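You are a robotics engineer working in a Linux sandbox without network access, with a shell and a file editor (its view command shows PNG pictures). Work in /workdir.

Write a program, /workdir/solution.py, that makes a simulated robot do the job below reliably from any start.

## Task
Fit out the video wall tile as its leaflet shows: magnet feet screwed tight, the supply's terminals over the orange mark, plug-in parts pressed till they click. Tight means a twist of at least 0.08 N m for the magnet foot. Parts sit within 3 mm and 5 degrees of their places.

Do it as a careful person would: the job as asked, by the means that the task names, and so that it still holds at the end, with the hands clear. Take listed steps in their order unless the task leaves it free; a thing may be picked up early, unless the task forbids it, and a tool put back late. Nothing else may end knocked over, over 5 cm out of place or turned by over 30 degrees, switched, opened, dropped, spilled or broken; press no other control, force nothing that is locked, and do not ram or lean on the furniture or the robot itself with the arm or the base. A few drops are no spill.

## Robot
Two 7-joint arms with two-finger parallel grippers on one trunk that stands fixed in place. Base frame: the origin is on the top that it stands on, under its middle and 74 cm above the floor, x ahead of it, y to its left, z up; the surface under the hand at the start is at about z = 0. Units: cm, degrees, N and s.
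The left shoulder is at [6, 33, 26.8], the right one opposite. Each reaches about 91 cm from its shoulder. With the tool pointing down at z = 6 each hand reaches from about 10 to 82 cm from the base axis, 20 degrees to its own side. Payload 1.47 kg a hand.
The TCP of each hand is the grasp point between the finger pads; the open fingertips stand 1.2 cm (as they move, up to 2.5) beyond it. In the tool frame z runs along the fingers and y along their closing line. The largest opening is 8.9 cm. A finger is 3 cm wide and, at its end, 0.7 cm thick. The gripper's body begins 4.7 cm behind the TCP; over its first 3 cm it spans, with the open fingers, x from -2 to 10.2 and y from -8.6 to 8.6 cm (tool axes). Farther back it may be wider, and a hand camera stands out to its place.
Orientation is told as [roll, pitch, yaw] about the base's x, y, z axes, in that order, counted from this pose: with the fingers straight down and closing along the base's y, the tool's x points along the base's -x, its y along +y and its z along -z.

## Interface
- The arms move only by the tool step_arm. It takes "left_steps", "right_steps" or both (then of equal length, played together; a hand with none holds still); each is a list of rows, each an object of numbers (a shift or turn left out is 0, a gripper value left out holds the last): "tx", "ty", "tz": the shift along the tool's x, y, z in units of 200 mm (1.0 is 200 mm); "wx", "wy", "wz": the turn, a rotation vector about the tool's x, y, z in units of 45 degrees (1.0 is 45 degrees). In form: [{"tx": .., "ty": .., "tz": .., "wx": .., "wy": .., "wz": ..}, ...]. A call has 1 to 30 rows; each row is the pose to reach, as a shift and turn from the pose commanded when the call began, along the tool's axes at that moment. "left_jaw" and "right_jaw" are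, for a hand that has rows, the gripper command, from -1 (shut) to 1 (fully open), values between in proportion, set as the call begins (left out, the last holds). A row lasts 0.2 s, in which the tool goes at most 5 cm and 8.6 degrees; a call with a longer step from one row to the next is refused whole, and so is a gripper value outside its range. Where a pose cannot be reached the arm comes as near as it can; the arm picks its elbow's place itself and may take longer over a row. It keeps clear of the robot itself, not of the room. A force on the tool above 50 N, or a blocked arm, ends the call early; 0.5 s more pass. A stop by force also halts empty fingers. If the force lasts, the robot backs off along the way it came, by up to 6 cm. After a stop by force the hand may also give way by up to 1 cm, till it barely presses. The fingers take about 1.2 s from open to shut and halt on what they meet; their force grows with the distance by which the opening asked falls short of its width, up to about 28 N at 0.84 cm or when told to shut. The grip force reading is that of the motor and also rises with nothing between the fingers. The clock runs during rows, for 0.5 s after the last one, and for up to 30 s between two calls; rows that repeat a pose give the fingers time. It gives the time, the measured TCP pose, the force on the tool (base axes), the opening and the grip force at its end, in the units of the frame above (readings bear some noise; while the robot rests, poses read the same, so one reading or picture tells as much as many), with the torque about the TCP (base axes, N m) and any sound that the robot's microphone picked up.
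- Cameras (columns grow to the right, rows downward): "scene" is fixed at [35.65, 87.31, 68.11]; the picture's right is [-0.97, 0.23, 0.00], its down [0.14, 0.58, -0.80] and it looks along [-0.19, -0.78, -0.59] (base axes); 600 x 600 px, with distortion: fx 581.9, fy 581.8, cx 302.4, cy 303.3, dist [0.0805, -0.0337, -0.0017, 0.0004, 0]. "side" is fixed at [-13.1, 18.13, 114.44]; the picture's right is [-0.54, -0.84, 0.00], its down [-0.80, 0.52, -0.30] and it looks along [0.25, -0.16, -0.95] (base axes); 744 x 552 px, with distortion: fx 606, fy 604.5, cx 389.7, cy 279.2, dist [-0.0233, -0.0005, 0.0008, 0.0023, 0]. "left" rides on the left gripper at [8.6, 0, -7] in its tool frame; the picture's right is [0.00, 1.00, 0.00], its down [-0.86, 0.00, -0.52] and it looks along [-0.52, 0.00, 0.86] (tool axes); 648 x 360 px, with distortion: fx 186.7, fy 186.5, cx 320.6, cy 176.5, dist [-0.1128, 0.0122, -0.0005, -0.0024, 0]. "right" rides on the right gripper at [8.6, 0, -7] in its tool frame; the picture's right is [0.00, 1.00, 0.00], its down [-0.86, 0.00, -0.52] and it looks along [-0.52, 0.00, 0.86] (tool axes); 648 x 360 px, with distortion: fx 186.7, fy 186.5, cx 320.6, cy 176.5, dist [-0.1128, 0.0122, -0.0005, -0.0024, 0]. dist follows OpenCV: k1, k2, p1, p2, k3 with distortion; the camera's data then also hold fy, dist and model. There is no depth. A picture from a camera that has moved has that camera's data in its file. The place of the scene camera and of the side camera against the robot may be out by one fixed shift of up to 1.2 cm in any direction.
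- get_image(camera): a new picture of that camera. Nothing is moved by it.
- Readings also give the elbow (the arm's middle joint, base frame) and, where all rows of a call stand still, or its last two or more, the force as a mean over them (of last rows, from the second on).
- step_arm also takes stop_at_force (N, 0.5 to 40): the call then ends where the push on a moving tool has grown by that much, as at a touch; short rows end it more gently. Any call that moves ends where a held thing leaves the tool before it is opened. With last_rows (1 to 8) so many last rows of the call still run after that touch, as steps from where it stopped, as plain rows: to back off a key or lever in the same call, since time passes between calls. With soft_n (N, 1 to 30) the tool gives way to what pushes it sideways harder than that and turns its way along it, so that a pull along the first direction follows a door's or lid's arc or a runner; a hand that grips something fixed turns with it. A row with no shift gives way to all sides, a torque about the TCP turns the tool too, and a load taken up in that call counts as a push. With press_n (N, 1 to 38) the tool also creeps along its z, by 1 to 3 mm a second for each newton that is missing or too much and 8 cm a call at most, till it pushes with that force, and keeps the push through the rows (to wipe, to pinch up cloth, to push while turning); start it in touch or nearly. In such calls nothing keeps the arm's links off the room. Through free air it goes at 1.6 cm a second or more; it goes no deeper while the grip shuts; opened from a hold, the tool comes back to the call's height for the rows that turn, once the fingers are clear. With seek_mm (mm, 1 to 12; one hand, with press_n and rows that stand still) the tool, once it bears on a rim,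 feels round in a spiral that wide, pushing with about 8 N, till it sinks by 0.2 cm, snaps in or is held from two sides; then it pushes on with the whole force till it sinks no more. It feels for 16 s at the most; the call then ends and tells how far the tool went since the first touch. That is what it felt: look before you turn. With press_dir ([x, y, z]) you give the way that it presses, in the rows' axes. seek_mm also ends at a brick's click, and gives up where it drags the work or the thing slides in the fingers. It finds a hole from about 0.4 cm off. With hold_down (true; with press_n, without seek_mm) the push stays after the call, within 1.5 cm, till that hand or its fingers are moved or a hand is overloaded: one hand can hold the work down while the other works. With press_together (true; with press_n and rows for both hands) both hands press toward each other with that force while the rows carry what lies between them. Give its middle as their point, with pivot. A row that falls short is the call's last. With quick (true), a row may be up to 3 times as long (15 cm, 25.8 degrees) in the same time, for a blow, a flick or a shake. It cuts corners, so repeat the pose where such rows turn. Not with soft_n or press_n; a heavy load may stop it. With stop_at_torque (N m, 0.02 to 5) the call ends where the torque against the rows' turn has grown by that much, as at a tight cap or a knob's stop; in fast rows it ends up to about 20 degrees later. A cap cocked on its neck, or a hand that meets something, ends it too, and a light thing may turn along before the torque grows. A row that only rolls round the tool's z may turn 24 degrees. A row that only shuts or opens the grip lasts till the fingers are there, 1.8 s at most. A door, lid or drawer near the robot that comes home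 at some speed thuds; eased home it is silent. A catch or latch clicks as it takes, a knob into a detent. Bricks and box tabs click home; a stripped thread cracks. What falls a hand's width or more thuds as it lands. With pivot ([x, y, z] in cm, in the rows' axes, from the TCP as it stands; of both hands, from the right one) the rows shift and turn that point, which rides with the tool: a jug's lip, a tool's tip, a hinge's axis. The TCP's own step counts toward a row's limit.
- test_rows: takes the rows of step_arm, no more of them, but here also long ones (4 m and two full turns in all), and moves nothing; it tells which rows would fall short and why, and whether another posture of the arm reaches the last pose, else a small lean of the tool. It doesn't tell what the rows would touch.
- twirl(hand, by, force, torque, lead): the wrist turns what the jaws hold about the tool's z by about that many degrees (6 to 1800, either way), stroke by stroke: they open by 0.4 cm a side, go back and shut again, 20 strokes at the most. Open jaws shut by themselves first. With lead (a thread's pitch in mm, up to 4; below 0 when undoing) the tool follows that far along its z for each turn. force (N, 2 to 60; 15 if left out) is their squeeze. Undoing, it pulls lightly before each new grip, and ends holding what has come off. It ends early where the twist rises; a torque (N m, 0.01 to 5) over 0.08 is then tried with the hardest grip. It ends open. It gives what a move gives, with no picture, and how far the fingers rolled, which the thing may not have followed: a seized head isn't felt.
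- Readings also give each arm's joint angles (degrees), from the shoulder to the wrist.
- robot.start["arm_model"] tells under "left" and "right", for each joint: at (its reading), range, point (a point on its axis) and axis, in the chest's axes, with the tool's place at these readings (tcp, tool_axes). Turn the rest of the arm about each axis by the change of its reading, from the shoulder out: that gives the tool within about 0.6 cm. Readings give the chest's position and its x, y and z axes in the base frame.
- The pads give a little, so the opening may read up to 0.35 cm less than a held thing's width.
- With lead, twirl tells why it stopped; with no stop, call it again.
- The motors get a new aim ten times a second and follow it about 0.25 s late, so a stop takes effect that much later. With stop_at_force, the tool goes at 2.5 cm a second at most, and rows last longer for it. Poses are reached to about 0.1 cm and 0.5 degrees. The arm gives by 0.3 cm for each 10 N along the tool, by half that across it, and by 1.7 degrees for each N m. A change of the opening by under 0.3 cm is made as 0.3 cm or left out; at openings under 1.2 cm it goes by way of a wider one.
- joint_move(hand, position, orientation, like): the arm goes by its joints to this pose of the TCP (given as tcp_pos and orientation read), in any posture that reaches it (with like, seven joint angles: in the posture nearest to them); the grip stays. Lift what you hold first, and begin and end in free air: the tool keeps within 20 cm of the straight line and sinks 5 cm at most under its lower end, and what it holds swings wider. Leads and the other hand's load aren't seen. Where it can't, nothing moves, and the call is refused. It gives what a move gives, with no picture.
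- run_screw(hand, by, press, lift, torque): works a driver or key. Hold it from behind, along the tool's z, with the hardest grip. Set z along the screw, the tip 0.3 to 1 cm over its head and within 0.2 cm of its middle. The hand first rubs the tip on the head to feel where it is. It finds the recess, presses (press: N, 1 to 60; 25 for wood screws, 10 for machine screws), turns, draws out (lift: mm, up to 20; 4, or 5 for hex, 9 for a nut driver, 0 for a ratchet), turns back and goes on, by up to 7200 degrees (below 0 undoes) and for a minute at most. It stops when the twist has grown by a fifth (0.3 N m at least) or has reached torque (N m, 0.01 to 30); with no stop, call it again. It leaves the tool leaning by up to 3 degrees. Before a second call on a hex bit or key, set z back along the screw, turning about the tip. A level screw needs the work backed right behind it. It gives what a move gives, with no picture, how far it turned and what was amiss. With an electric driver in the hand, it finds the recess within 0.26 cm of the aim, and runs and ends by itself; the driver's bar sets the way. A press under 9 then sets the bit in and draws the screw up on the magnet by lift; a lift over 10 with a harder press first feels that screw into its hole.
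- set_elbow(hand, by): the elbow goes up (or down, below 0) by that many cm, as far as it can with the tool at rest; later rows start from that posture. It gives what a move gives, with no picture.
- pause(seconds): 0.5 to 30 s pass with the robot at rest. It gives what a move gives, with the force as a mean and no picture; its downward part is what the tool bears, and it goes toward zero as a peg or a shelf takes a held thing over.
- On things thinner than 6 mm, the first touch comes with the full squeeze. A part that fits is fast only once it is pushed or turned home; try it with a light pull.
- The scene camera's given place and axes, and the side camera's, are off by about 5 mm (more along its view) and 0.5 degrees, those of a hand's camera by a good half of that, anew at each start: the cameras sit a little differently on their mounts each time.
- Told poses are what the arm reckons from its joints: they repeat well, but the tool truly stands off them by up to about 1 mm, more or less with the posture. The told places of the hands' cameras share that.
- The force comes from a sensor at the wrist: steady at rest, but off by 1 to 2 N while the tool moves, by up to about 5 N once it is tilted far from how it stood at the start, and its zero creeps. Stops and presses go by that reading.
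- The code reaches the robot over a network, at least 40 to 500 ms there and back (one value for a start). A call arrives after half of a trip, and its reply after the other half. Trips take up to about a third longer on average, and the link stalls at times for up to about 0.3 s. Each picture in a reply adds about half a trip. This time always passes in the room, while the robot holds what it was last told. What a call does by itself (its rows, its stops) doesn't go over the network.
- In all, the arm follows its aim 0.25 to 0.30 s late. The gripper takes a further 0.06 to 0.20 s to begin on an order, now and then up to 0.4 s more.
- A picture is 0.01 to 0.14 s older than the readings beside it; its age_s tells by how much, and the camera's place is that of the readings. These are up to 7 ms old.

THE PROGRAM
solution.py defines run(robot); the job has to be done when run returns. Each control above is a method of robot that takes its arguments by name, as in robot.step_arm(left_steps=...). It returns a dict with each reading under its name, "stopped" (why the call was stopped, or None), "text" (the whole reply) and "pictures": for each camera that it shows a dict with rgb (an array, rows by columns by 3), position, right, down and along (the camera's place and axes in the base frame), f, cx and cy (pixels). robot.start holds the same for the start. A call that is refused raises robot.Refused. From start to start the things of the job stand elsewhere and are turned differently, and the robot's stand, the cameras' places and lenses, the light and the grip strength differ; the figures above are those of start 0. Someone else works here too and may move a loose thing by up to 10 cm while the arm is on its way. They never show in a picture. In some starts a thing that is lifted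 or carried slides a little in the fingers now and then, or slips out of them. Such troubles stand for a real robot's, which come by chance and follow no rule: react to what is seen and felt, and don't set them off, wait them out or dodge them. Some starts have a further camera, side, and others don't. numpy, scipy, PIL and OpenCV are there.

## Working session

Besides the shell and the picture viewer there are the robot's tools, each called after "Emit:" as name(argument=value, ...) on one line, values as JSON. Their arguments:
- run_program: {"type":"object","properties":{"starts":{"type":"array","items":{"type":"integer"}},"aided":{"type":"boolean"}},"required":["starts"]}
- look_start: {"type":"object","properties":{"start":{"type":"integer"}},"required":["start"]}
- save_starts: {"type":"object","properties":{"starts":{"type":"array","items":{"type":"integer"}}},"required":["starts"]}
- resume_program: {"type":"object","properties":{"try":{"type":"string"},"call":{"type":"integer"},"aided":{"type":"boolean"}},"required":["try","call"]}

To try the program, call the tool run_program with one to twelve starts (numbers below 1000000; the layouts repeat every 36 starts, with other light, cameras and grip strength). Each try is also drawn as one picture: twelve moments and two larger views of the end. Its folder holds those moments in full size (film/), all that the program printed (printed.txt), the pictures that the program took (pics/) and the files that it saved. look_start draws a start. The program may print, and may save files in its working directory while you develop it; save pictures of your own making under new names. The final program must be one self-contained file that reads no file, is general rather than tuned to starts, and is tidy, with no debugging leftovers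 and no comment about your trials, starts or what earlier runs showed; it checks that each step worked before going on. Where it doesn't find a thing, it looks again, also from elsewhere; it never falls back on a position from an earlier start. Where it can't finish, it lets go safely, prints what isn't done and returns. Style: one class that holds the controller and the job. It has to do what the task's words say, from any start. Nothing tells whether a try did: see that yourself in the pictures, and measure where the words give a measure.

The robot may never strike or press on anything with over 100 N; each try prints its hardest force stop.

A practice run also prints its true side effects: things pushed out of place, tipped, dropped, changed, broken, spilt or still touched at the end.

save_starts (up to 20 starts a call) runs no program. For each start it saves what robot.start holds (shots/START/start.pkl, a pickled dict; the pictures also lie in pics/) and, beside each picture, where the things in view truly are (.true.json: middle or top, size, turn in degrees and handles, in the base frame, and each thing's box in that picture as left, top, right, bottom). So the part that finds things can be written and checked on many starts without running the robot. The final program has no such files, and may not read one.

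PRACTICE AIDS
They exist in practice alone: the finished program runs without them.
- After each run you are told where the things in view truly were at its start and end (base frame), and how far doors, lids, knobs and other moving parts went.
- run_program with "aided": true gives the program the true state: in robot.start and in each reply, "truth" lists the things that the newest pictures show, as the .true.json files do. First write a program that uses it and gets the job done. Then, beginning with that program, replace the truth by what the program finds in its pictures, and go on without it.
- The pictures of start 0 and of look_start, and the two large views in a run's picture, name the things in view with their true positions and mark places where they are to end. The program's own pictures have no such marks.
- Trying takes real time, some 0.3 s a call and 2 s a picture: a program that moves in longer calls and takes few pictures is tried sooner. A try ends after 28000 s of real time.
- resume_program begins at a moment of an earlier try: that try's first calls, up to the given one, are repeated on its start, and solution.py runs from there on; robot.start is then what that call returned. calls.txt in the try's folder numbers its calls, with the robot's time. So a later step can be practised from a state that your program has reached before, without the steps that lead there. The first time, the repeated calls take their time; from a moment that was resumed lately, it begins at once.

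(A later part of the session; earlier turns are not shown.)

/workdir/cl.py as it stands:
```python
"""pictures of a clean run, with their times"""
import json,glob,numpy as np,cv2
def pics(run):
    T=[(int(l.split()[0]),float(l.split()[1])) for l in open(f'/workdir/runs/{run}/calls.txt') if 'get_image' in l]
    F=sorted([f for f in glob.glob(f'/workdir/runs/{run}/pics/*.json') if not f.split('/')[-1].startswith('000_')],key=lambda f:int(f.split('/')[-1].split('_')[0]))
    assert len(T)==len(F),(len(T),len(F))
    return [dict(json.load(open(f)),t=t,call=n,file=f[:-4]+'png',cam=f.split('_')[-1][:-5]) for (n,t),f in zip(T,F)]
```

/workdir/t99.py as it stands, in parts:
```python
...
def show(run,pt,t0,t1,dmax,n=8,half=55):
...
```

View /workdir/runs/087_start244/film.png

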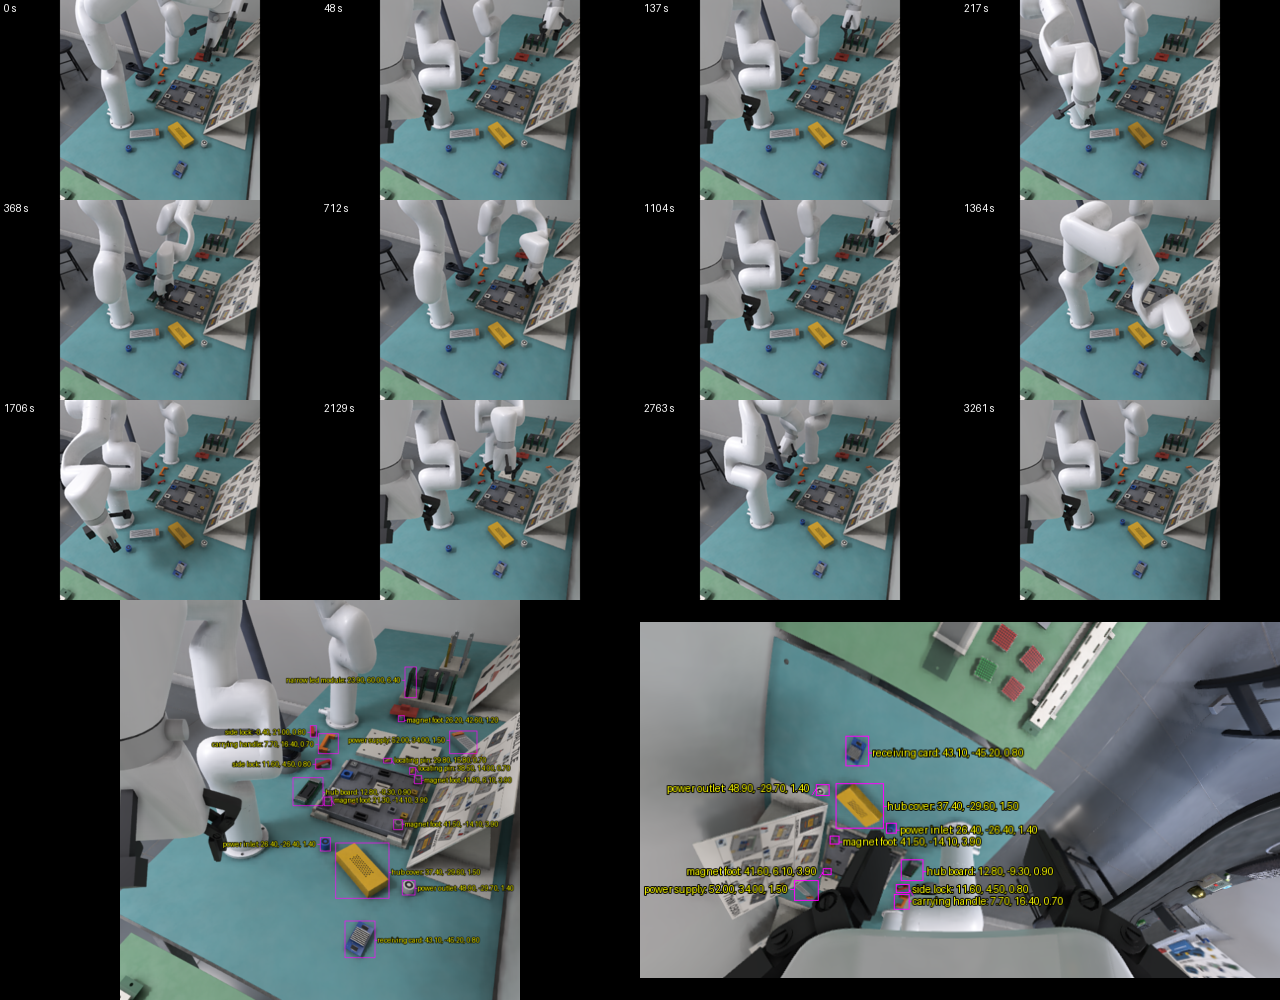

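```bash
cd /workdir; export OMP_NUM_THREADS=1 OPENBLAS_NUM_THREADS=1; python3 - <<'E'
from t99 import *
cv2.imwrite('v/a.png',np.vstack([show('087_start244',(26.2,42.6,1.2),0,400,50,7),show('087_start244',(26.2,42.6,1.2),400,3300,40,7),show('087_start244',(26.2,42.6,1.2),400,3300,28,7)]))
for p in pics('087_start244'):
    al=np.array(p['along']); c=np.array(p['position']); r=al-0.36*np.array(p['down']); hit=c-r*(c[2]-1)/r[2]
    if p['t']<3300 and c[2]<26: print(int(p['t']),p['cam'][0],np.int32(hit[:2]),end='; ')
E
ls src; wc -l src/*.py
```

```text
94 r [35 38]; 99 r [35 38]; 114 l [41 38]; 231 r [35 38]; 236 r [35 38]; 246 r [51 24]; 253 r [51 24]; 272 l [52 29]; 314 l [ 26 -14]; 486 l [19 37]; 494 l [19 37]; 507 l [18 32]; 551 l [41 11]; 720 l [43 11]; 726 l [42 10]; 750 r [44 16]; 782 r [41 -8]; 955 r [42 30]; 961 r [40 30]; 972 r [29 30]; 979 r [29 29]; 990 r [34 30]; 1001 r [29 30]; 1009 r [29 21]; 1015 r [29 21]; 1025 r [45 28]; 1031 r [45 27]; 1128 l [32 44]; 1134 l [32 44]; 1143 l [27 32]; 1150 l [26 31]; 1160 l [36 30]; 1165 l [38 30]; 1174 l [29 22]; 1180 l [29 23]; 1188 l [29 25]; 1193 l [29 25]; 1301 r [2 3]; 1309 r [5 1]; 1321 r [ 22 -13]; 1327 r [ 19 -11]; 1341 r [ 19 -15]; 1360 r [ 64 -23]; 1364 r [ 62 -23]; 1383 r [29 26]; 1390 r [28 25]; 1401 r [ 47 -27]; 1408 r [ 49 -23]; 1505 l [32 44]; 1511 l [32 44]; 1522 l [28 32]; 1531 l [23 31]; 1541 l [16 -4]; 1547 l [ 18 -11]; 1563 l [ 17 -11]; 1590 l [ 4 -2]; 1596 l [ 4 -2]; 1605 l [ 3 -4]; 1611 l [ 2 -4]; 1708 r [ 19 -46]; 1714 r [ 16 -41]; 1729 r [ 16 -40]; 1759 l [ 20 -38]; 1777 l [ 15 -38]; 1783 l [ 15 -38]; 1793 l [ 15 -38]; 1811 l [ 21 -37]; 1817 l [ 21 -36]; 1824 l [ 19 -38]; 1874 l [16 32]; 1879 l [13 30]; 1892 l [ 19 -14]; 1899 l [18 -5]; 1914 l [ 48 -24]; 1920 l [ 47 -20]; 2023 l [53 31]; 2029 l [54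 33]; 2040 l [53 30]; 2053 l [54 37]; 2058 l [54 37]; 2069 l [45 24]; 2076 l [45 22]; 2085 l [45 18]; 2092 l [43 19]; 2106 l [20 14]; 2116 l [21 10]; 2221 r [2 3]; 2227 r [4 1]; 2240 r [0 4]; 2250 r [3 3]; 2263 r [ 43 -43]; 2269 r [ 43 -42]; 2279 r [ 42 -42]; 2296 r [18 29]; 2305 r [ 8 21]; 2314 r [ 8 21]; 2333 r [  0 -28]; 2343 r [  0 -28]; 2448 l [55 28]; 2455 l [55 28]; 2469 l [55 28]; 2492 l [51 32]; 2507 l [49 34]; 2512 l [49 34]; 2523 l [49 34]; 2538 l [47 15]; 2545 l [42 17]; 2560 l [ 48 -32]; 2566 l [ 44 -35]; 2581 l [ 19 -46]; 2586 l [ 18 -46]; 2596 l [ 19 -46]; 2614 l [ 18 -54]; 2644 l [ 25 -26]; 2650 l [ 26 -25]; 2749 r [1 4]; 2754 r [1 4]; 2767 r [ 45 -12]; 2776 r [ 46 -14]; 2789 r [29 17]; 2796 r [28 18]; 2808 r [24  7]; 2817 r [24  8]; 2832 r [23  8]; 2854 r [21  1]; 2862 r [18  2]; 2880 r [21 -2]; 2989 l [55 28]; 2994 l [55 28]; 3008 l [55 28]; 3026 l [59 32]; 3041 l [57 30]; 3048 l [57 30]; 3062 l [57 30]; 3085 l [62 35]; 3101 l [45 29]; 3107 l [42 28]; 3120 l [41 15]; 3130 l [46 15]; 3140 l [34 14]; 3147 l [28  7]; 3157 l [30  8]; a_head.py
b_vision.py
c_things.py
e_class.py
f_motion.py
g_look.py
h_find.py
i_plan.py
j_hand.py
k_fit.py
l_job.py
   161 src/a_head.py
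   315 src/b_vision.py
   211 src/c_things.py
    27 src/e_class.py
   379 src/f_motion.py
   105 src/g_look.py
   234 src/h_find.py
   190 src/i_plan.py
   180 src/j_hand.py
   226 src/k_fit.py
   162 src/l_job.py
  2190 total
```

View /workdir/v/a.png

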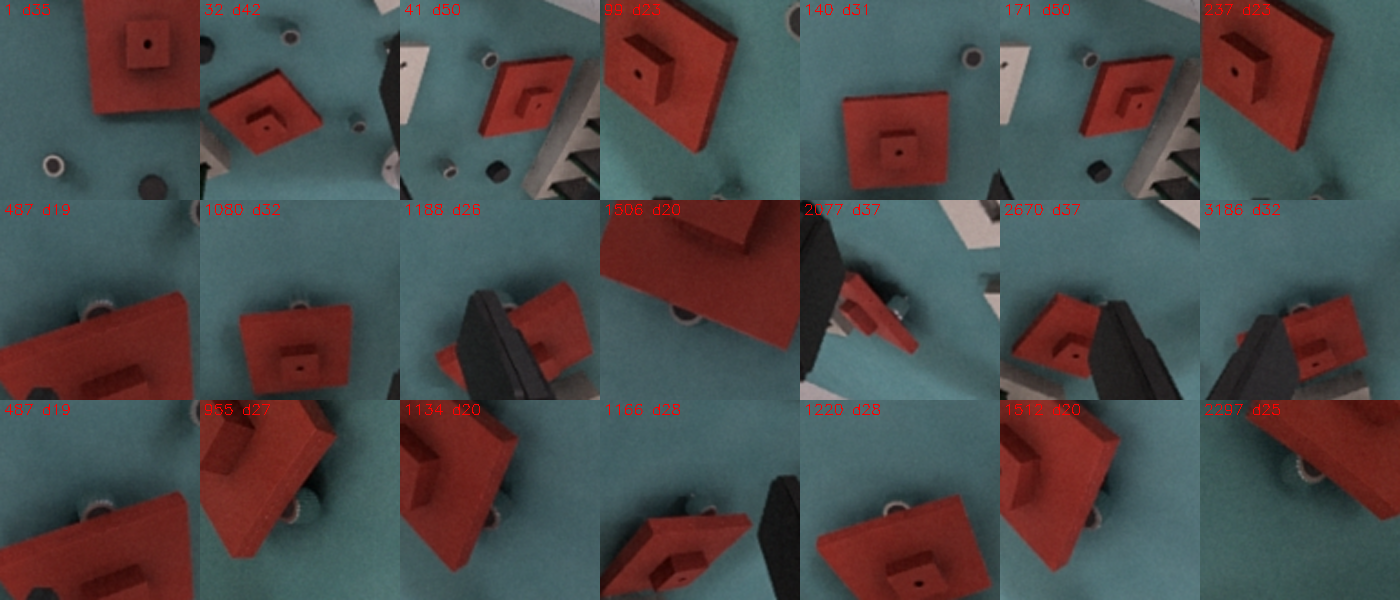

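```bash
cd /workdir; export OMP_NUM_THREADS=1 OPENBLAS_NUM_THREADS=1; python3 - <<'E'
from t99 import *
P=[p for p in pics('087_start244') if 90<p['t']<510]
print([(int(p['t']),p['cam'],np.int32(p['position']).tolist()) for p in P])
sel=[p for p in P if int(p['t']) in (94,99,114,140,171,231,236,246,272,486,494,507)]
ims=[]
for p in sel[:12]:
    im=cv2.imread(p['file'])[:280,80:570]; im=cv2.resize(im,(490,280)); cv2.putText(im,f"{p['t']:.0f} {p['cam']}",(3,16),0,.6,(0,0,255),2); ims.append(im)
ims+=[ims[0]*0]*(12-len(ims))
cv2.imwrite('v/a.png',np.vstack([np.hstack(ims[i:i+3]) for i in range(0,12,3)]))
E
awk '$2>95 && $2<135' runs/087_start244/calls.txt | cut -c1-200
```

```text
[(94, 'right', [35, 39, 20]), (99, 'right', [41, 34, 16]), (114, 'left', [44, 38, 16]), (140, 'left', [29, 30, 29]), (145, 'left', [54, 31, 29]), (157, 'right', [33, 4, 30]), (171, 'left', [4, 7, 29]), (183, 'right', [33, -9, 30]), (195, 'left', [10, -8, 28]), (207, 'right', [28, -41, 30]), (214, 'right', [52, -41, 30]), (219, 'right', [14, -51, 26]), (231, 'right', [35, 39, 20]), (236, 'right', [41, 34, 16]), (246, 'right', [52, 24, 20]), (253, 'right', [46, 30, 16]), (272, 'left', [53, 32, 16]), (314, 'left', [30, -14, 16]), (486, 'left', [27, 33, 18]), (494, 'left', [24, 44, 16]), (507, 'left', [17, 29, 16])]
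46 97.3 s joint_move
47 98.7 s pause
48 99.0 s get_image
49 103.1 s step_arm
50 105.2 s joint_move
51 106.9 s joint_move
52 109.0 s joint_move
53 111.2 s joint_move
54 112.5 s joint_move
55 112.8 s test_rows
56 114.2 s pause
57 114.5 s get_image
58 115.7 s step_arm
59 119.2 s step_arm
60 120.9 s step_arm
61 122.5 s step_arm
62 124.5 s step_arm
63 126.8 s step_arm
64 129.1 s step_arm
65 130.3 s step_arm
66 133.4 s step_arm
```

View /workdir/v/a.png

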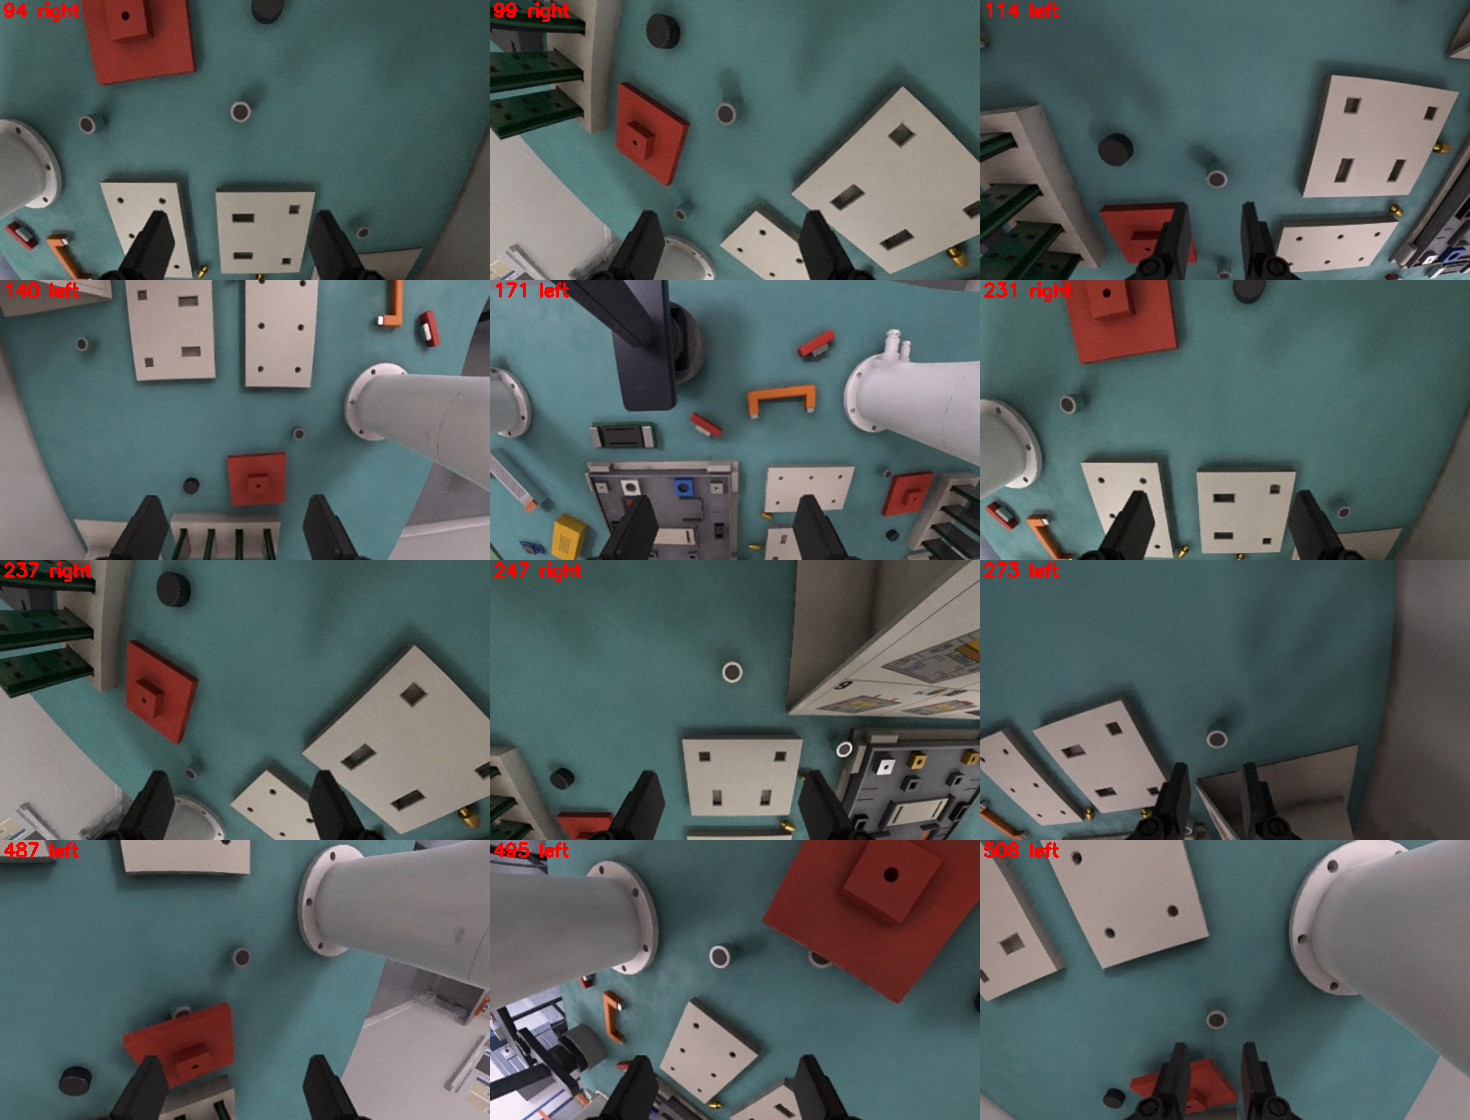

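```bash
cd /workdir; head -60 runs/087_start249/printed.txt; cat src/h_find.py src/l_job.py
```

```text
[348 s] magnet foot fitted
[627 s] magnet foot fitted
[848 s] magnet foot fitted
[1139 s] magnet foot fitted
[1229 s] hub board fitted
[1313 s] receiving card fitted
[1358 s] hub cover: it slipped out of the fingers
[1374 s] hub cover: it had to be searched for
[1386 s] hub cover: it is not where it was thought to be
[1399 s] hub cover: it is not where it was thought to be
[1466 s] hub cover: it had to be searched for
[1493 s] hub cover: it had to be searched for
[1505 s] hub cover: it is not where it was thought to be
[1603 s] hub cover fitted
[1628 s] power supply: there is no free way for the arm
[1653 s] power supply: there is no free way for the arm
[1824 s] power supply fitted
[1910 s] power inlet fitted
[1946 s] power outlet: it slipped out of the fingers
[1954 s] power outlet: it had to be searched for
[2029 s] power outlet fitted
[2241 s] side lock fitted
[2418 s] side lock fitted
[2590 s] locating pin fitted
[2699 s] locating pin fitted
[2788 s] carrying handle: it has turned in the fingers
[2798 s] carrying handle: it slipped out of the fingers
[2902 s] carrying handle: it had to be searched for
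[2924 s] carrying handle: it is not where it was thought to be
[3027 s] carrying handle: the fingers had no room to take it
[3086 s] carrying handle: it had to be searched for
[3110 s] carrying handle: it is not where it was thought to be
[3125 s] carrying handle: it is not where it was thought to be
[3145 s] carrying handle: it is not where it was thought to be
[3161 s] carrying handle: it is not where it was thought to be
[3189 s] carrying handle: it is not where it was thought to be
[3218 s] carrying handle: it had to be searched for
[3229 s] carrying handle: it is not where it was thought to be
[3249 s] carrying handle: it is not where it was thought to be
[3265 s] carrying handle: it is not where it was thought to be
[3283 s] carrying handle: it is not where it was thought to be
[3308 s] carrying handle: it is not where it was thought to be
[3359 s] carrying handle: it had to be searched for
[3382 s] carrying handle: it is not where it was thought to be
[3411 s] carrying handle: it is not where it was thought to be
[3431 s] carrying handle: it is not where it was thought to be
[3444 s] carrying handle: it is not where it was thought to be
[3461 s] carrying handle: it is not where it was thought to be
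[3571 s] carrying handle: it had to be searched for
[3582 s] carrying handle: it is not where it was thought to be
[3600 s] carrying handle: it is not where it was thought to be
[3628 s] carrying handle: it is not where it was thought to be
[3664 s] carrying handle: it is not where it was thought to be
[3688 s] carrying handle: it is not where it was thought to be
[3750 s] carrying handle: it had to be searched for
[3784 s] carrying handle: it is not where it was thought to be
[3805 s] carrying handle: it is not where it was thought to be
[3824 s] carrying handle: it is not where it was thought to be
[3846 s] carrying handle: it is not where it was thought to be
[3875 s] carrying handle: it is not where it was thought to be

    # ------------------------------------------------------------------ finding things

    def find_tile(self):
        """Finds the tile from high up, then measures it and the leaflet from near."""
        for spot in ((32, -15), (32, -40), (32, 10), (32, -65), (32, 35), (50, -15), (15, -15)):
            view = self.look_at((*spot, 0), 44)
            for find in search(scan(view, [], spot, 90), TILE_REST, 0.45)[:2] if view else []:
                near = self.look_at(carry(find.place, (-4, 0, 2)), 30) or view
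                place, support = align(TILE, find.place, [near], (1, 1, 0, 0, 0, 6), reaches=(8, 6, 4, 3, 2, 1.5))
                if support > 0.45:
                    face, support = align(LEAFLET, place @ pose((15.9, 0, 0)) @ LEAFLET_LEAN, [near, view],
                                          (1.5, 1.5, 0, 0, 0, 2), reaches=(12, 8, 5, 3, 2))
                    self.tile, self.leaflet = place, face @ inv(LEAFLET_LEAN)
                    return
        raise Setback("the tile is not to be found")

    def fixed_things(self):
        return [Record(body=TILE, place=self.tile), Record(body=FIXTURE, place=self.tile),
                Record(body=LEAFLET_STAND, place=self.leaflet)] + self.fitted

    def ground_things(self):
        return self.fixed_things() + self.holders

    def on_bench(self, points):
        """Which points lie over this job's part of the table."""
        local = carry(inv(self.tile), points)
        posts = np.min([np.linalg.norm((points - arm.points[0])[:, :2], axis=1) for arm in self.arms.values()], axis=0)
        return ((points[:, 0] > -4.8) & (local[:, 0] < 36) & (local[:, 1] > -56) & (local[:, 1] < 52)
                & (np.abs(local[:, :2]).max(1) > 12.5) & (posts > 6.5))

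    def on_bench_or_tile(self, points):
        return self.on_bench(points) | (np.abs(carry(inv(self.tile), points)[..., :2]).max(-1) < 16)

    def rests_of(self, *kinds):
        return [rest for made in kinds for rest in made.rests + made.fallen * (made.name in self.upset)]

    def detect(self, looks, size, rests, known, least, within=None):
        """The things in squares of some views. What explains most of a picture is believed first."""
        finds, believed = [], []
        for view, centre in looks:
            patch = scan(view, known, centre, size, within or self.on_bench)
            finds += [find for rest in rests for find in search(patch, rest, min(least, 0.42))]
        for find in sorted(finds, key=lambda find: -find.gain):
            ray = middle(find) + np.outer(np.arange(-2, 3, 0.4), unit(find.view.camera[:3, 3] - middle(find)))
            if (box_distances(ray, blocks_of(believed)).min() > 0.3 and box_distances(middle(find), self.room()) > 0.2
                    and all(np.linalg.norm(middle(find) - middle(thing)) > 1.5 for thing in believed)):
                find.place = align(find.body, find.place, [find.view], (0.4, 0.4, 0, 0, 0, 8), reaches=(3, 2, 1.5))[0]
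                find.like = likeness(find.view, find.body, find.place, known)
                if find.like > least:
                    believed.append(find)
        return believed

    def detect_parts(self, looks, size, sought=None):
        """The parts in some views. For one that has fallen, the tile is searched too and less likeness will do."""
        known = self.ground_things()
        finds = self.detect(looks, size, self.rests_of(*filter(self.free_seats, PARTS)), known, 0.56)
        if sought and sought.name in self.upset:
            others = known + [find for find in finds if find.kind is not sought]
            faint = self.detect(looks, size, self.rests_of(sought), others, 0.33, self.on_bench_or_tile)
            finds += [find for find in faint if box_distances(middle(find), blocks_of(finds)) > 1
                      and box_distances(middle(find), blocks_of(self.fitted)) > 0]
            for find in self.in_seats(sought):
                find.like = max(likeness(view, find.body, find.place, known) for view, _ in looks)
                finds += [find] if find.like > 0.45 else []
        return self.discount(finds)

    def in_seats(self, made):
        """Parts of a kind as they would stand loose in the mouths of its free sockets."""
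        return [Record(kind=made, rest=made.rests[0], body=made.body, like=1.9, traced=True, seat=seat,
                       place=pose((0, 0, 0.6 * made.rim)) @ self.tile @ seat) for seat in self.free_seats(made)]

    def others(self, part):
        """The loose parts beside one: of each kind the likeliest finds, as many as are still to be fitted."""
        finds = [thing for thing in sorted(self.loose, key=lambda thing: -thing.like)
                 if thing is not part and thing.like > 0.5]
        return [thing for made in PARTS for thing in
                [thing for thing in finds if thing.kind is made][:max(len(self.free_seats(made)) - (part.kind is made), 0)]]

    def discount(self, finds):
        """Lowers the belief in finds where a closer look has shown nothing before."""
        for find, (made, point) in itertools.product(finds, self.phantoms):
            find.like *= 0.8 if find.kind is made and np.linalg.norm((middle(find) - point)[:2]) < 1.5 else 1
        return sorted(finds, key=lambda find: -find.like)

    def find_holders(self, looks):
        """Takes the best match for each holder; one found earlier stays unless the new match is nearly as good."""
        known = self.fixed_things()
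        finds = [find for view, centre in looks for patch in [scan(view, known, centre, 44, self.on_bench)]
                 for rest in self.rests_of(*HOLDERS) for find in search(patch, rest, 0.6)]
        for find in finds:
            find.place, support = align(find.body, find.place, [find.view], (1, 1, 0, 0, 0, 8), reaches=(8, 5, 3, 2, 1.5))
            find.like = support + likeness(find.view, find.body, find.place, known)
        ranked = sorted(self.holders + finds, key=lambda find: find.like - 0.2 * any(find is old for old in self.holders))
        self.holders = list({holder.kind.name: holder for holder in ranked if holder.like > 1.2}.values())

    def survey(self, spots, sought=None):
        """Looks at spots given in the tile's frame and notes all that lies about."""
        points = [carry(self.tile, (*spot, 0)) for spot in spots]
        looks = [(view, point) for point in points for view in [self.look_at(point, 30)] if view]
        self.find_holders(looks)
        traced = [thing for thing in self.loose if getattr(thing, "traced", False) and thing.like > 0.6]
        finds = [find for find in self.detect_parts(looks, 44, sought)
                 if box_distances(middle(find), blocks_of(traced)) > 0]
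        self.loose, self.album = traced + finds, self.album or looks

    def trace(self, made, near):
        """Takes pictures of the first survey again: what has turned up since may be a part that has got lost."""
        added, finds = self.fitted + [thing for thing in self.loose if thing.kind is not made and thing.like > 1], []
        for old, point in sorted(self.album, key=lambda look: np.linalg.norm(look[1] - near)):
            view = self.see_again(old)
            if view:
                patch = since(old, scan(view, self.ground_things() + added, point, 44, self.on_bench_or_tile), added)
                fresh = [find for rest in self.rests_of(made) for find in search(patch, rest, 0.2)]
                for find in fresh:
                    find.like, find.traced = find.score * (1 + unit(view.camera[:3, 3] - middle(find))[2]), True
                finds += self.discount(fresh)
            if max((find.like for find in finds), default=0) > 1.4:
                break
        traced = []
        for find in sorted(finds, key=lambda find: -find.like):
            if len(traced) < 2 and box_distances(middle(find), blocks_of(traced)) > 1.5:
                traced.append(find)
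        self.note("traced", *[(*middle(find).round(1), find.like) for find in traced])
        self.loose = traced + [thing for thing in self.loose
                               if thing.kind is not made or box_distances(middle(thing), blocks_of(traced)) > 1]

    def examine(self, thing):
        """Finds a part anew in near views, and how it rests. One that was traced is sure to be near its spot."""
        first = self.look_at(middle(thing), 19) or self.look_at(middle(thing), 27) or self.look_at(middle(thing), 38)
        if first is None:
            thing.like -= 0.3
            raise Setback("no camera gets a view of it")
        traced, finds = getattr(thing, "traced", False), self.detect_parts([(first, middle(thing))], 30, thing.kind)
        finds = [find for find in finds if np.linalg.norm((middle(find) - middle(thing))[:2]) < 13]
        thing.like = likeness(first, thing.body, thing.place, self.ground_things()) - 0.15
        part = min([thing] + [find for find in finds if find.kind is thing.kind],
                   key=lambda find: np.linalg.norm((middle(find) - middle(thing))[:2]) - (4 if traced else 30) * find.like)
        rivals = [old for old in self.loose if old is not thing]
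        finds = [part] + [find for find in finds if box_distances(middle(find), blocks_of([part])) > 0.3
                          and not any(old.kind is not find.kind and old.like > find.like
                                      and box_distances(middle(old), blocks_of([find])) < 0.7 for old in rivals)]
        self.loose = finds[1:] + [old for old in rivals if box_distances(middle(old), blocks_of(finds)) > 0.7]
        views = [first]
        for _ in range(2):
            view = self.look_at(middle(part), 17, [first.hand], views) or self.look_at(middle(part), 20, unlike=views)
            views += [view] if view else []
            fit = self.measure(part, views)
            if fit.score > 1.35 and not fit.tilted or fit.score < 0.7:
                break
        if fit.score < 1.05 - 0.2 * traced - 0.01 * self.setbacks:
            self.phantoms.append((part.kind, middle(part)))
            raise Setback("it is not where it was thought to be")
        part.rest, part.body, part.place, part.tilted = fit.rest, fit.body, fit.place, fit.tilted
        part.like, part.traced, part.score = 0.8 - 0.02 * self.setbacks, traced, fit.score
        self.loose = [part] + [thing for thing in self.loose
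                               if box_distances(carry(thing.place, thing.body.core), blocks_of([part])).min() > 0]
        return part

    def height_over_holder(self, rest, place):
        """How far a part is above where a holder would bear it, on its top or in a hole; infinite beside the holders."""
        if box_distances(carry(place, rest.body.middle) * (1, 1, 0) + 0.6 * Z, blocks_of(self.holders)) > -0.3:
            return np.inf
        height = carry(place, rest.body.corners)[:, 2].min() - 1.3
        return min(height, height + rest.kind.rim * (rest is rest.kind.rests[0]), key=abs)

    def tumbles(self, part, sight, solid):
        """Poses of a round part, turned every way and let down along a line of sight till something bears it.

        Each comes with the rest that is most like it.
        """
        body, centre = part.body, middle(part)
        line = centre + np.outer(np.arange(6, 0, -0.15) - centre[2], sight / sight[2])
        solid = [item for item in solid if box_distances(centre, [item]) < 6]
        for turn in TUMBLES:
            points = line[:, None] + (body.points[::2] - body.middle) @ turn.T
            free = np.minimum(box_distances(points, solid), points[..., 2]).min(1) > -0.2
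            yield (min(self.rests_of(part.kind), key=lambda rest: abs(rest.pose[2, 2] - turn[2, 2])),
                   pose(line[max(free.argmin() - 1, 0)] - turn @ body.middle, turn))

    def measure(self, part, views):
        """Tries each way that a part may rest against some views; gives the one that fits best."""
        known, solid = self.ground_things() + self.others(part), blocks_of(self.fixed_things()[:2] + self.holders)
        solid += self.room()

        def tried(rest, place, freedom, tilted=False, body=None):
            body = body or rest.body
            place, support = align(body, place, views, freedom, place[:3, :3] if tilted else np.eye(3),
                                   (7, 5, 3, 2, 1.5) if tilted else (5, 3, 2, 1.5))
            drop = self.height_over_holder(rest, place) if place[2, :3] @ rest.pose[2, :3] > 0.98 else np.inf
            if abs(drop) < 0.6:
                place, support = align(body, pose(-sight * drop / sight[2]) @ place, views,
                                       np.multiply(freedom, (1, 1, 0, 0, 0, 1)), reaches=(3, 2, 1.5))
            looks = np.mean([likeness(view, body, place, known) for view in views])
            points = carry(place, body.points)
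            on_table = abs(points[:, 2].min()) < 0.05
            borne = points[:, 2].min() > -0.3 and box_distances(points - (0, 0, 0.45), blocks_of(known)).min() < 0
            core = carry(place, body.core)
            buried = box_distances(core, solid).min() < -0.05
            impossible = (box_distances(core, blocks_of(self.fitted)).min() < -0.05
                          or box_distances(core.mean(0), solid) < -0.1)
            return Record(rest=rest, body=body, place=place, tilted=tilted,
                          score=support + looks - 0.06 * tilted - 0.3 * (not (borne or on_table and not tilted))
                          - 0.4 * buried - impossible)

        sight = views[0].camera[:3, 3] - middle(part)
        lowest = carry(part.place, part.body.corners)[:, 2].min()
        places = [pose(sight * (height - lowest) / sight[2]) @ part.place for height in np.arange(0, lowest + 3, 0.3)]
        likeliest = max(places, key=lambda place: likeness(views[-1], part.body, place, known))
        trials = [tried(rest, place @ inv(part.rest.pose) @ flat(0, 0, 0, yaw) @ rest.pose,
                        (0.4, 0.4, rise, 0, 0, 12 if rest.period else 0))
                  for place, rise in ((places[0], 0), (likeliest, 0.3)) for rest in self.rests_of(part.kind)
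                  for yaw in range(0, rest.period or 1, 90 if rest is part.rest or part.rest.period else 30)]
        best = max(trials, key=lambda trial: trial.score)
        trials += [tried(best.rest, best.place @ pose(shift * X), (0.4, 0.4, 0.1, 0, 0, 5))
                   for shift in (-1.6, -0.8, 0.8, 1.6) if part.body.radius > 3.5]
        trials.sort(key=lambda trial: -trial.score)
        leans = [np.eye(3)] + [rot(axis, angle) for axis in "xy" for angle in (-35, -17, 17, 35)]
        freedom = (0.4, 0.4, 0.4, 10, 10, 0 if len(part.kind.turns) > 2 else 10)
        for level in trials[:1 if trials[0].score > 1.45 else 3]:
            centre = pose(carry(level.place, level.rest.body.middle), (level.place @ inv(level.rest.pose))[:3, :3])
            for lean in leans[:1 if trials[0].score > 1.45 else None]:
                place = centre @ pose(turn=lean) @ inv(centre) @ level.place
                sunk = min(carry(place, level.rest.body.corners)[:, 2].min(), 0)
                trial = tried(level.rest, pose(-sight * sunk / sight[2]) @ place, freedom, True)
                trials += [trial] if gap(trial.place, level.place)[1] > 4 else []
        if len(part.kind.turns) > 2 and part.kind.name in self.upset and max(trial.score for trial in trials) < 1.15:
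            # The look of a foot's shiny side depends on what it mirrors.
            bodies = (LYING_FOOT, SHADED_FOOT) if part.kind.joint == "screwed" else (part.body,)
            trials += [tried(rest, place, freedom, True, body)
                       for rest, place in self.tumbles(part, sight, solid) for body in bodies]
        best = max(trials, key=lambda trial: trial.score)
        self.note("measured", [best.rest is r for r in self.rests_of(part.kind)].index(True), carry(best.place, best.rest.body.middle), np.sort([t.score for t in trials])[::-1][:3], "TILTED" * best.tilted, np.degrees(np.arccos(best.place[2, 2].clip(-1, 1))))
        return best

    # ------------------------------------------------------------------ the job

    def free_seats(self, made):
        return [seat for seat in made.seats if all(thing.seat is not seat for thing in self.fitted)]

    def tick_off(self, part, seat):
        part.seat, self.setbacks, self.searches, self.failed = seat, 0, 0, {hand: [] for hand in HANDS}
        self.fitted, self.misses = self.fitted + [part], []
        self.loose = [thing for thing in self.loose if thing is not part and self.free_seats(thing.kind)]
        self.log(part.kind.name, "fitted")

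    def move_aside(self, thing):
        """Lays a part down on the open table."""
        part = self.examine(thing)
        plan = self.plan(part, aside=True)
        if plan is None:
            raise Setback(f"the {part.kind.name} cannot be moved aside")
        self.take(part, plan.way, True)
        self.put_down(plan.way.hand, [plan.relay])

    def free_tight_spot(self, made):
        """Moves a part that would be hard to get at once the earlier ones stand on the tile; tells if there was one."""
        earlier = itertools.takewhile(lambda other: other is not made, PARTS)
        besides = [Record(body=other.body, place=self.tile @ seat) for other in earlier for seat in other.seats]
        for thing in self.loose:
            if thing.kind is made and np.abs(carry(inv(self.tile), middle(thing))).max() < 26:
                now, later = (min((way.cost for way in self.approaches(thing, thing.place, made.grasps, HANDS, more)),
                                  default=99) for more in ([], besides))
                if later > now + 3:
                    self.note("tight", now, later)
                    self.move_aside(thing)
                    return True
        return False

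    def make_room(self, part):
        """Leaves a part that cannot be taken till last, moves a neighbour away, or else pushes it into the open."""
        near = [thing for thing in self.others(part) if thing.kind.joint != "screwed"
                and box_distances(carry(part.place, part.body.points), blocks_of([thing])).min() < 3]
        if self.setbacks < len(self.free_seats(part.kind)) - 1 and self.on_bench(middle(part)[None])[0]:
            part.like = 0.52
        elif near and self.setbacks % 3 < 2:
            self.move_aside(near[self.setbacks % len(near)])
        else:
            self.shove(part)
        raise Setback("the fingers had no room to take it")

    def look_for(self, made):
        """Searches the table for a part: by what has changed, and every other time afresh from new places."""
        near, self.slipped_at = self.slipped_at, None
        self.searches = self.searches + 1 if near is None else 1
        self.upset.append(made.name)
        if self.searches % 2:
            self.trace(made, self.tile[:3, 3] if near is None else near)
        else:
            self.survey(SPOTS + self.random.uniform(-7, 7, (len(SPOTS), 2)), made)
        raise Setback("it had to be searched for")

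    def advance(self, made):
        """Fits a part of a kind to one of its free seats, or else does what has to come first."""
        found = [thing for thing in self.loose if thing.kind is made and thing.like > 0]
        if self.slipped_at is not None or not found or self.setbacks % 6 == 5:
            return self.look_for(made)
        part = self.examine(max(found, key=lambda thing: thing.like))
        for seat, turn in itertools.product(self.free_seats(made), made.turns):
            distance, angle = gap(part.place, self.tile @ seat @ turn)
            if distance < 0.9 and angle < 15:
                part.place, self.sounds = self.tile @ seat, ""
                self.secure(part, seat, seen=True)
                return self.tick_off(part, seat)
        plan, rest = self.plan(part), part.rest
        if plan is None or self.setbacks % 6 == 4 and plan.way.cost > 6:
            return self.make_room(part)
        self.take(part, plan.way, plan.relay is not None)
        if plan.relay is not None:
            return self.put_down(plan.way.hand, [plan.relay])
        if plan.fit.hand != plan.way.hand:
            self.hand_over(plan.way.hand, plan.fit)
            if made.body.radius > 3.5 and any(rest is fallen for fallen in made.fallen):
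                return self.put_down(plan.fit.hand)
        self.install(plan.fit.hand)

    def back_off(self, hand):
        """Draws a hand back from what it is near."""
        back = self.tool(hand) @ pose((0, 0, -5))
        now, then = self.clearance(hand, np.vstack([self.joints(hand), self.inverse(hand, back, [self.joints(hand)])[0]]),
                                   self.obstacles())
        if self.held[hand] and back[2, 2] < -0.65 and now < 1.5:
            self.lift(hand)
        elif now < min(1.5, then):
            self.glide(hand, back, 0.5, stop_at_force=12)
        self.sidestep(hand)

    def sidestep(self, hand):
        """Moves a hand level and away from the robot, where it is so near that its travels may be refused."""
        shifts = [np.zeros(3)] + [rot("z", yaw) @ (4 * X) for yaw in range(0, 360, 30)]
        tools = np.array([pose(shift) @ self.tool(hand) for shift in shifts])
        joints, reached = self.inverse(hand, tools, [self.joints(hand)] * len(tools))
        own = self.robot_clearance(hand, joints)
        room = self.room_clearance(hand, joints,
                                   self.obstacles(0, 3.6) + blocks_of(self.holders + self.fitted + self.loose))
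        gain = np.where(reached & (room > min(room[0], 1) - 0.1), own - own[0], 0)
        if own[0] < 4 and gain.max() > 1:
            self.note("sidestep", hand, own[0], gain.max())
            self.glide(hand, tools[gain.argmax()], 0.5, stop_at_force=8)

    def recover(self):
        """Frees the hands, and lays down what they hold."""
        for hand in sorted(HANDS, key=lambda hand: bool(self.held[hand])):
            self.back_off(hand)
        for hand in HANDS:
            if self.held[hand]:
                self.put_down(hand)

    def persist(self, step, made, done, tries):
        """Repeats a step for a kind of part till it is done, and begins anew after each setback."""
        self.setbacks = 0
        for _ in range(2 * tries * len(made.seats)):
            try:
                self.recover()
                if done(step(made)):
                    return True
            except (Setback, self.robot.Refused) as setback:
                self.log(f"{made.name}: {setback}")
                self.setbacks += 1
            if self.setbacks >= tries:
                break
        return False

    def withdraw(self):
        """Leaves the hands empty and clear of the work."""
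        for _ in range(3):
            try:
                self.recover()
                break
            except (Setback, self.robot.Refused) as setback:
                self.log(setback)
        for hand in HANDS:
            if self.held[hand]:
                self.glide(hand, pose((0, 0, -14)) @ self.tool(hand), 0.5, stop_at_force=4)
                self.let_go(hand, self.tool(hand), self.width(hand) + PLAY[0])
            self.go(hand, self.homes[hand][0])

    def run(self):
        try:
            self.find_tile()
            self.survey(SPOTS)
            self.calibrate_both()
            for made in PARTS:
                self.persist(self.free_tight_spot, made, lambda moved: not moved, 4)
            for made in PARTS:
                if not any(self.persist(self.advance, made, lambda _: not self.free_seats(made), 30) for _ in range(2)):
                    raise Setback(f"gave up on the {made.name}")
        except (Setback, self.robot.Refused) as setback:
            self.log(setback)
        self.withdraw()
        missing = [f"{made.name} ({len(self.free_seats(made))})" for made in PARTS if self.free_seats(made)]
        self.log("not fitted: " + ", ".join(missing) if missing else "the tile is fitted out")


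def run(robot):
    TileFitter(robot).run()
```

View /workdir/runs/087_start249/film.png

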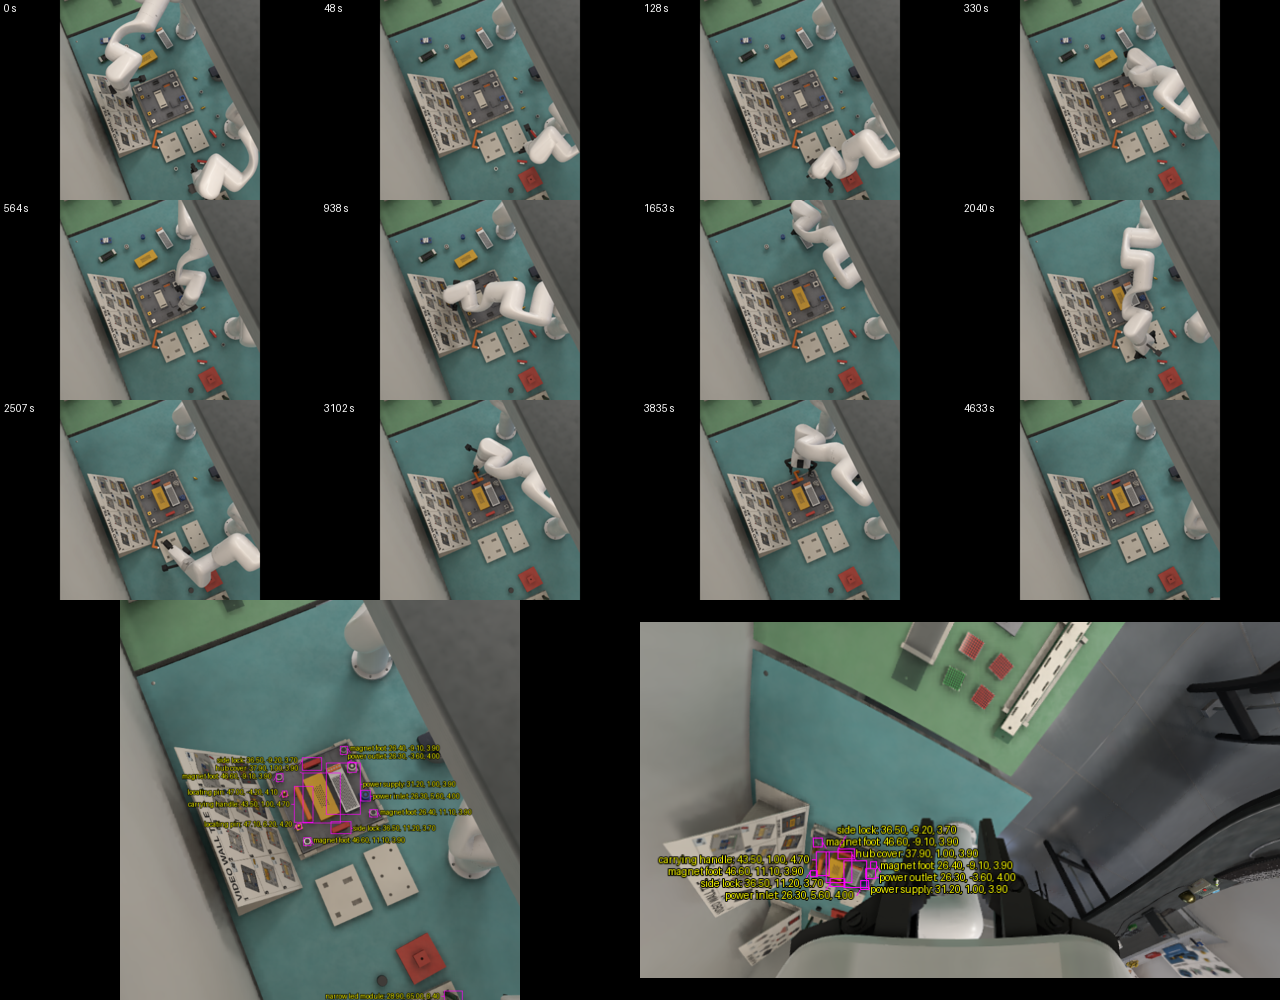

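```bash
cd /workdir; export OMP_NUM_THREADS=1 OPENBLAS_NUM_THREADS=1; python3 - <<'E'
from t99 import *
cv2.imwrite('v/a.png',np.vstack([show('087_start249',(37,-8,5),2800,3200,30,7,80),show('087_start249',(37,-8,5),3200,3900,26,7,80),show('087_start249',(37,-8,5),3900,4520,26,7,80)]))
for run,a,b in(('087_start249',2790,4560),('087_start250',990,2100)):
    for p in pics(run):
        al=np.array(p['along']); c=np.array(p['position']); r=al-0.36*np.array(p['down']); hit=c-r*(c[2]-1)/r[2]
        if a<p['t']<b and c[2]<27: print(int(p['t']),p['cam'][0],np.int32(hit[:2]),end='; ')
    print('\n')
E
awk '$2>2740 && $2<2805' runs/087_start249/calls.txt | cut -c1-200 | tr '\n' ';'
```

```text
2859 r [ 12 -35]; 2889 l [11 37]; 2907 r [32 -4]; 2912 r [32 -7]; 2924 r [30 -5]; 2941 r [34 -5]; 2947 r [36 -9]; 2960 r [31 -9]; 3104 l [ 33 -20]; 3109 l [ 31 -20]; 3119 l [33 -6]; 3125 l [31 -7]; 3138 l [31 47]; 3145 l [29 47]; 3155 l [30 47]; 3161 l [29 47]; 3170 l [33 -9]; 3176 l [34 -9]; 3189 l [ 35 -10]; 3223 r [ 31 -10]; 3229 r [ 32 -11]; 3244 r [ 33 -19]; 3249 r [ 33 -19]; 3260 r [ 33 -11]; 3265 r [ 33 -11]; 3277 r [ 34 -10]; 3283 r [ 34 -12]; 3303 l [27 49]; 3308 l [26 49]; 3376 l [ 33 -11]; 3382 l [ 34 -11]; 3393 l [ 35 -11]; 3399 l [ 35 -10]; 3411 l [ 36 -11]; 3426 l [35 49]; 3431 l [34 49]; 3439 l [ 30 -13]; 3444 l [ 30 -13]; 3456 l [ 30 -13]; 3461 l [ 30 -13]; 3562 l [11 37]; 3571 r [ 12 -35]; 3576 r [ 31 -10]; 3582 r [ 32 -11]; 3595 r [ 31 -12]; 3600 r [ 31 -12]; 3612 r [ 34 -10]; 3617 r [ 37 -14]; 3628 r [ 32 -14]; 3650 l [29 47]; 3656 l [30 47]; 3664 l [31 47]; 3675 l [31 47]; 3680 l [30 47]; 3688 l [31 47]; 3767 l [36 -8]; 3772 l [39 -6]; 3784 l [36 -4]; 3799 l [36 -6]; 3805 l [39 -2]; 3819 l [29 47]; 3824 l [29 47]; 3831 l [ 33 -10]; 3836 l [33 -8]; 3846 l [ 34 -10];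 3861 l [34 -9]; 3866 l [36 -7]; 3875 l [33 -7]; 3986 l [11 37]; 3996 r [ 12 -35]; 4001 r [ 35 -15]; 4007 r [ 34 -15]; 4018 r [ 33 -11]; 4024 r [ 32 -10]; 4036 r [ 31 -11]; 4049 r [34 -9]; 4054 r [30 -7]; 4065 r [ 30 -12]; 4083 r [ 30 -14]; 4089 r [ 30 -13]; 4107 l [31 48]; 4112 l [30 48]; 4121 l [32 47]; 4179 r [ 11 -41]; 4207 r [33 -9]; 4213 r [ 36 -10]; 4225 r [ 33 -12]; 4246 l [31 47]; 4251 l [30 47]; 4258 l [32 47]; 4267 l [31 47]; 4272 l [30 48]; 4280 l [31 47]; 4290 l [30 47]; 4295 l [30 47]; 4304 l [30 47]; 4308 l [29 47]; 4316 l [31 47]; 4419 l [11 37]; 4428 r [ 12 -35]; 4433 r [ 35 -15]; 4439 r [ 34 -14]; 4450 r [ 33 -11]; 4456 r [32 -9]; 4467 r [ 31 -11]; 4494 l [ 34 -17]; 4526 l [ 38 -21]; 4531 l [ 38 -21]; 4541 l [ 39 -27]; 

1089 l [11 26]; 1094 l [ 45 -23]; 1098 l [ 45 -23]; 1185 r [1 3]; 1189 r [2 3]; 1290 l [11 26]; 1304 r [ 45 -23]; 1309 r [ 45 -23]; 1318 r [25  4]; 1324 r [23  4]; 1334 r [ 49 -16]; 1339 r [ 49 -15]; 1348 r [26  0]; 1354 r [24  0]; 1523 l [11 26]; 1538 r [ 45 -23]; 1544 r [ 45 -23]; 1553 r [ 20 -46]; 1558 r [ 20 -46]; 1573 r [2 2]; 1578 r [2 2]; 1585 r [35 18]; 1590 r [35 18]; 1597 r [31  4]; 1603 r [30  5]; 1628 r [ 4 26]; 1638 r [ 11 -40]; 1669 r [ 40 -35]; 1674 r [ 40 -35]; 1681 r [ 44 -27]; 1686 r [ 44 -27]; 1695 r [ 20 -46]; 1700 r [ 20 -46]; 1709 r [ 41 -36]; 1714 r [ 40 -35]; 1812 l [11 26]; 1899 r [ 43 -24]; 1903 r [ 43 -24]; 1917 r [2 3]; 1921 r [2 3]; 1931 r [ 41 -35]; 1936 r [ 41 -35]; 1945 r [ 41 -35]; 2000 r [ 42 -44]; 2006 r [ 42 -43]; 2014 r [ 45 -33]; 2019 r [ 45 -33]; 2026 r [ 45 -33]; 2038 r [ 43 -42]; 2073 r [13  9]; 2079 r [14 10]; 2090 r [18 14]; 

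1205 2741.0 s joint_move;1206 2743.0 s joint_move;1207 2745.2 s joint_move;1208 2747.1 s joint_move;1209 2750.7 s joint_move;1210 2751.1 s test_rows;1211 2752.5 s pause;1212 2752.9 s get_image;1213 2754.5 s step_arm;1214 2755.9 s pause;1215 2756.3 s get_image;1216 2757.8 s step_arm;1217 2760.3 s step_arm;1218 2762.1 s step_arm;1219 2763.7 s step_arm;1220 2766.0 s step_arm;1221 2769.0 s joint_move;1222 2772.1 s joint_move;1223 2774.5 s joint_move;1224 2776.6 s joint_move;1225 2778.2 s joint_move;1226 2779.9 s joint_move;1227 2781.4 s joint_move;1228 2782.9 s joint_move;1229 2784.4 s joint_move;1230 2784.8 s test_rows;1231 2786.0 s step_arm;1232 2787.5 s pause;1233 2788.0 s get_image;1234 2790.6 s step_arm;1235 2792.6 s step_arm;1236 2794.3 s joint_move;1237 2796.1 s joint_move;1238 2797.7 s step_arm;1239 2800.8 s joint_move;1240 2803.8 s joint_move;
```

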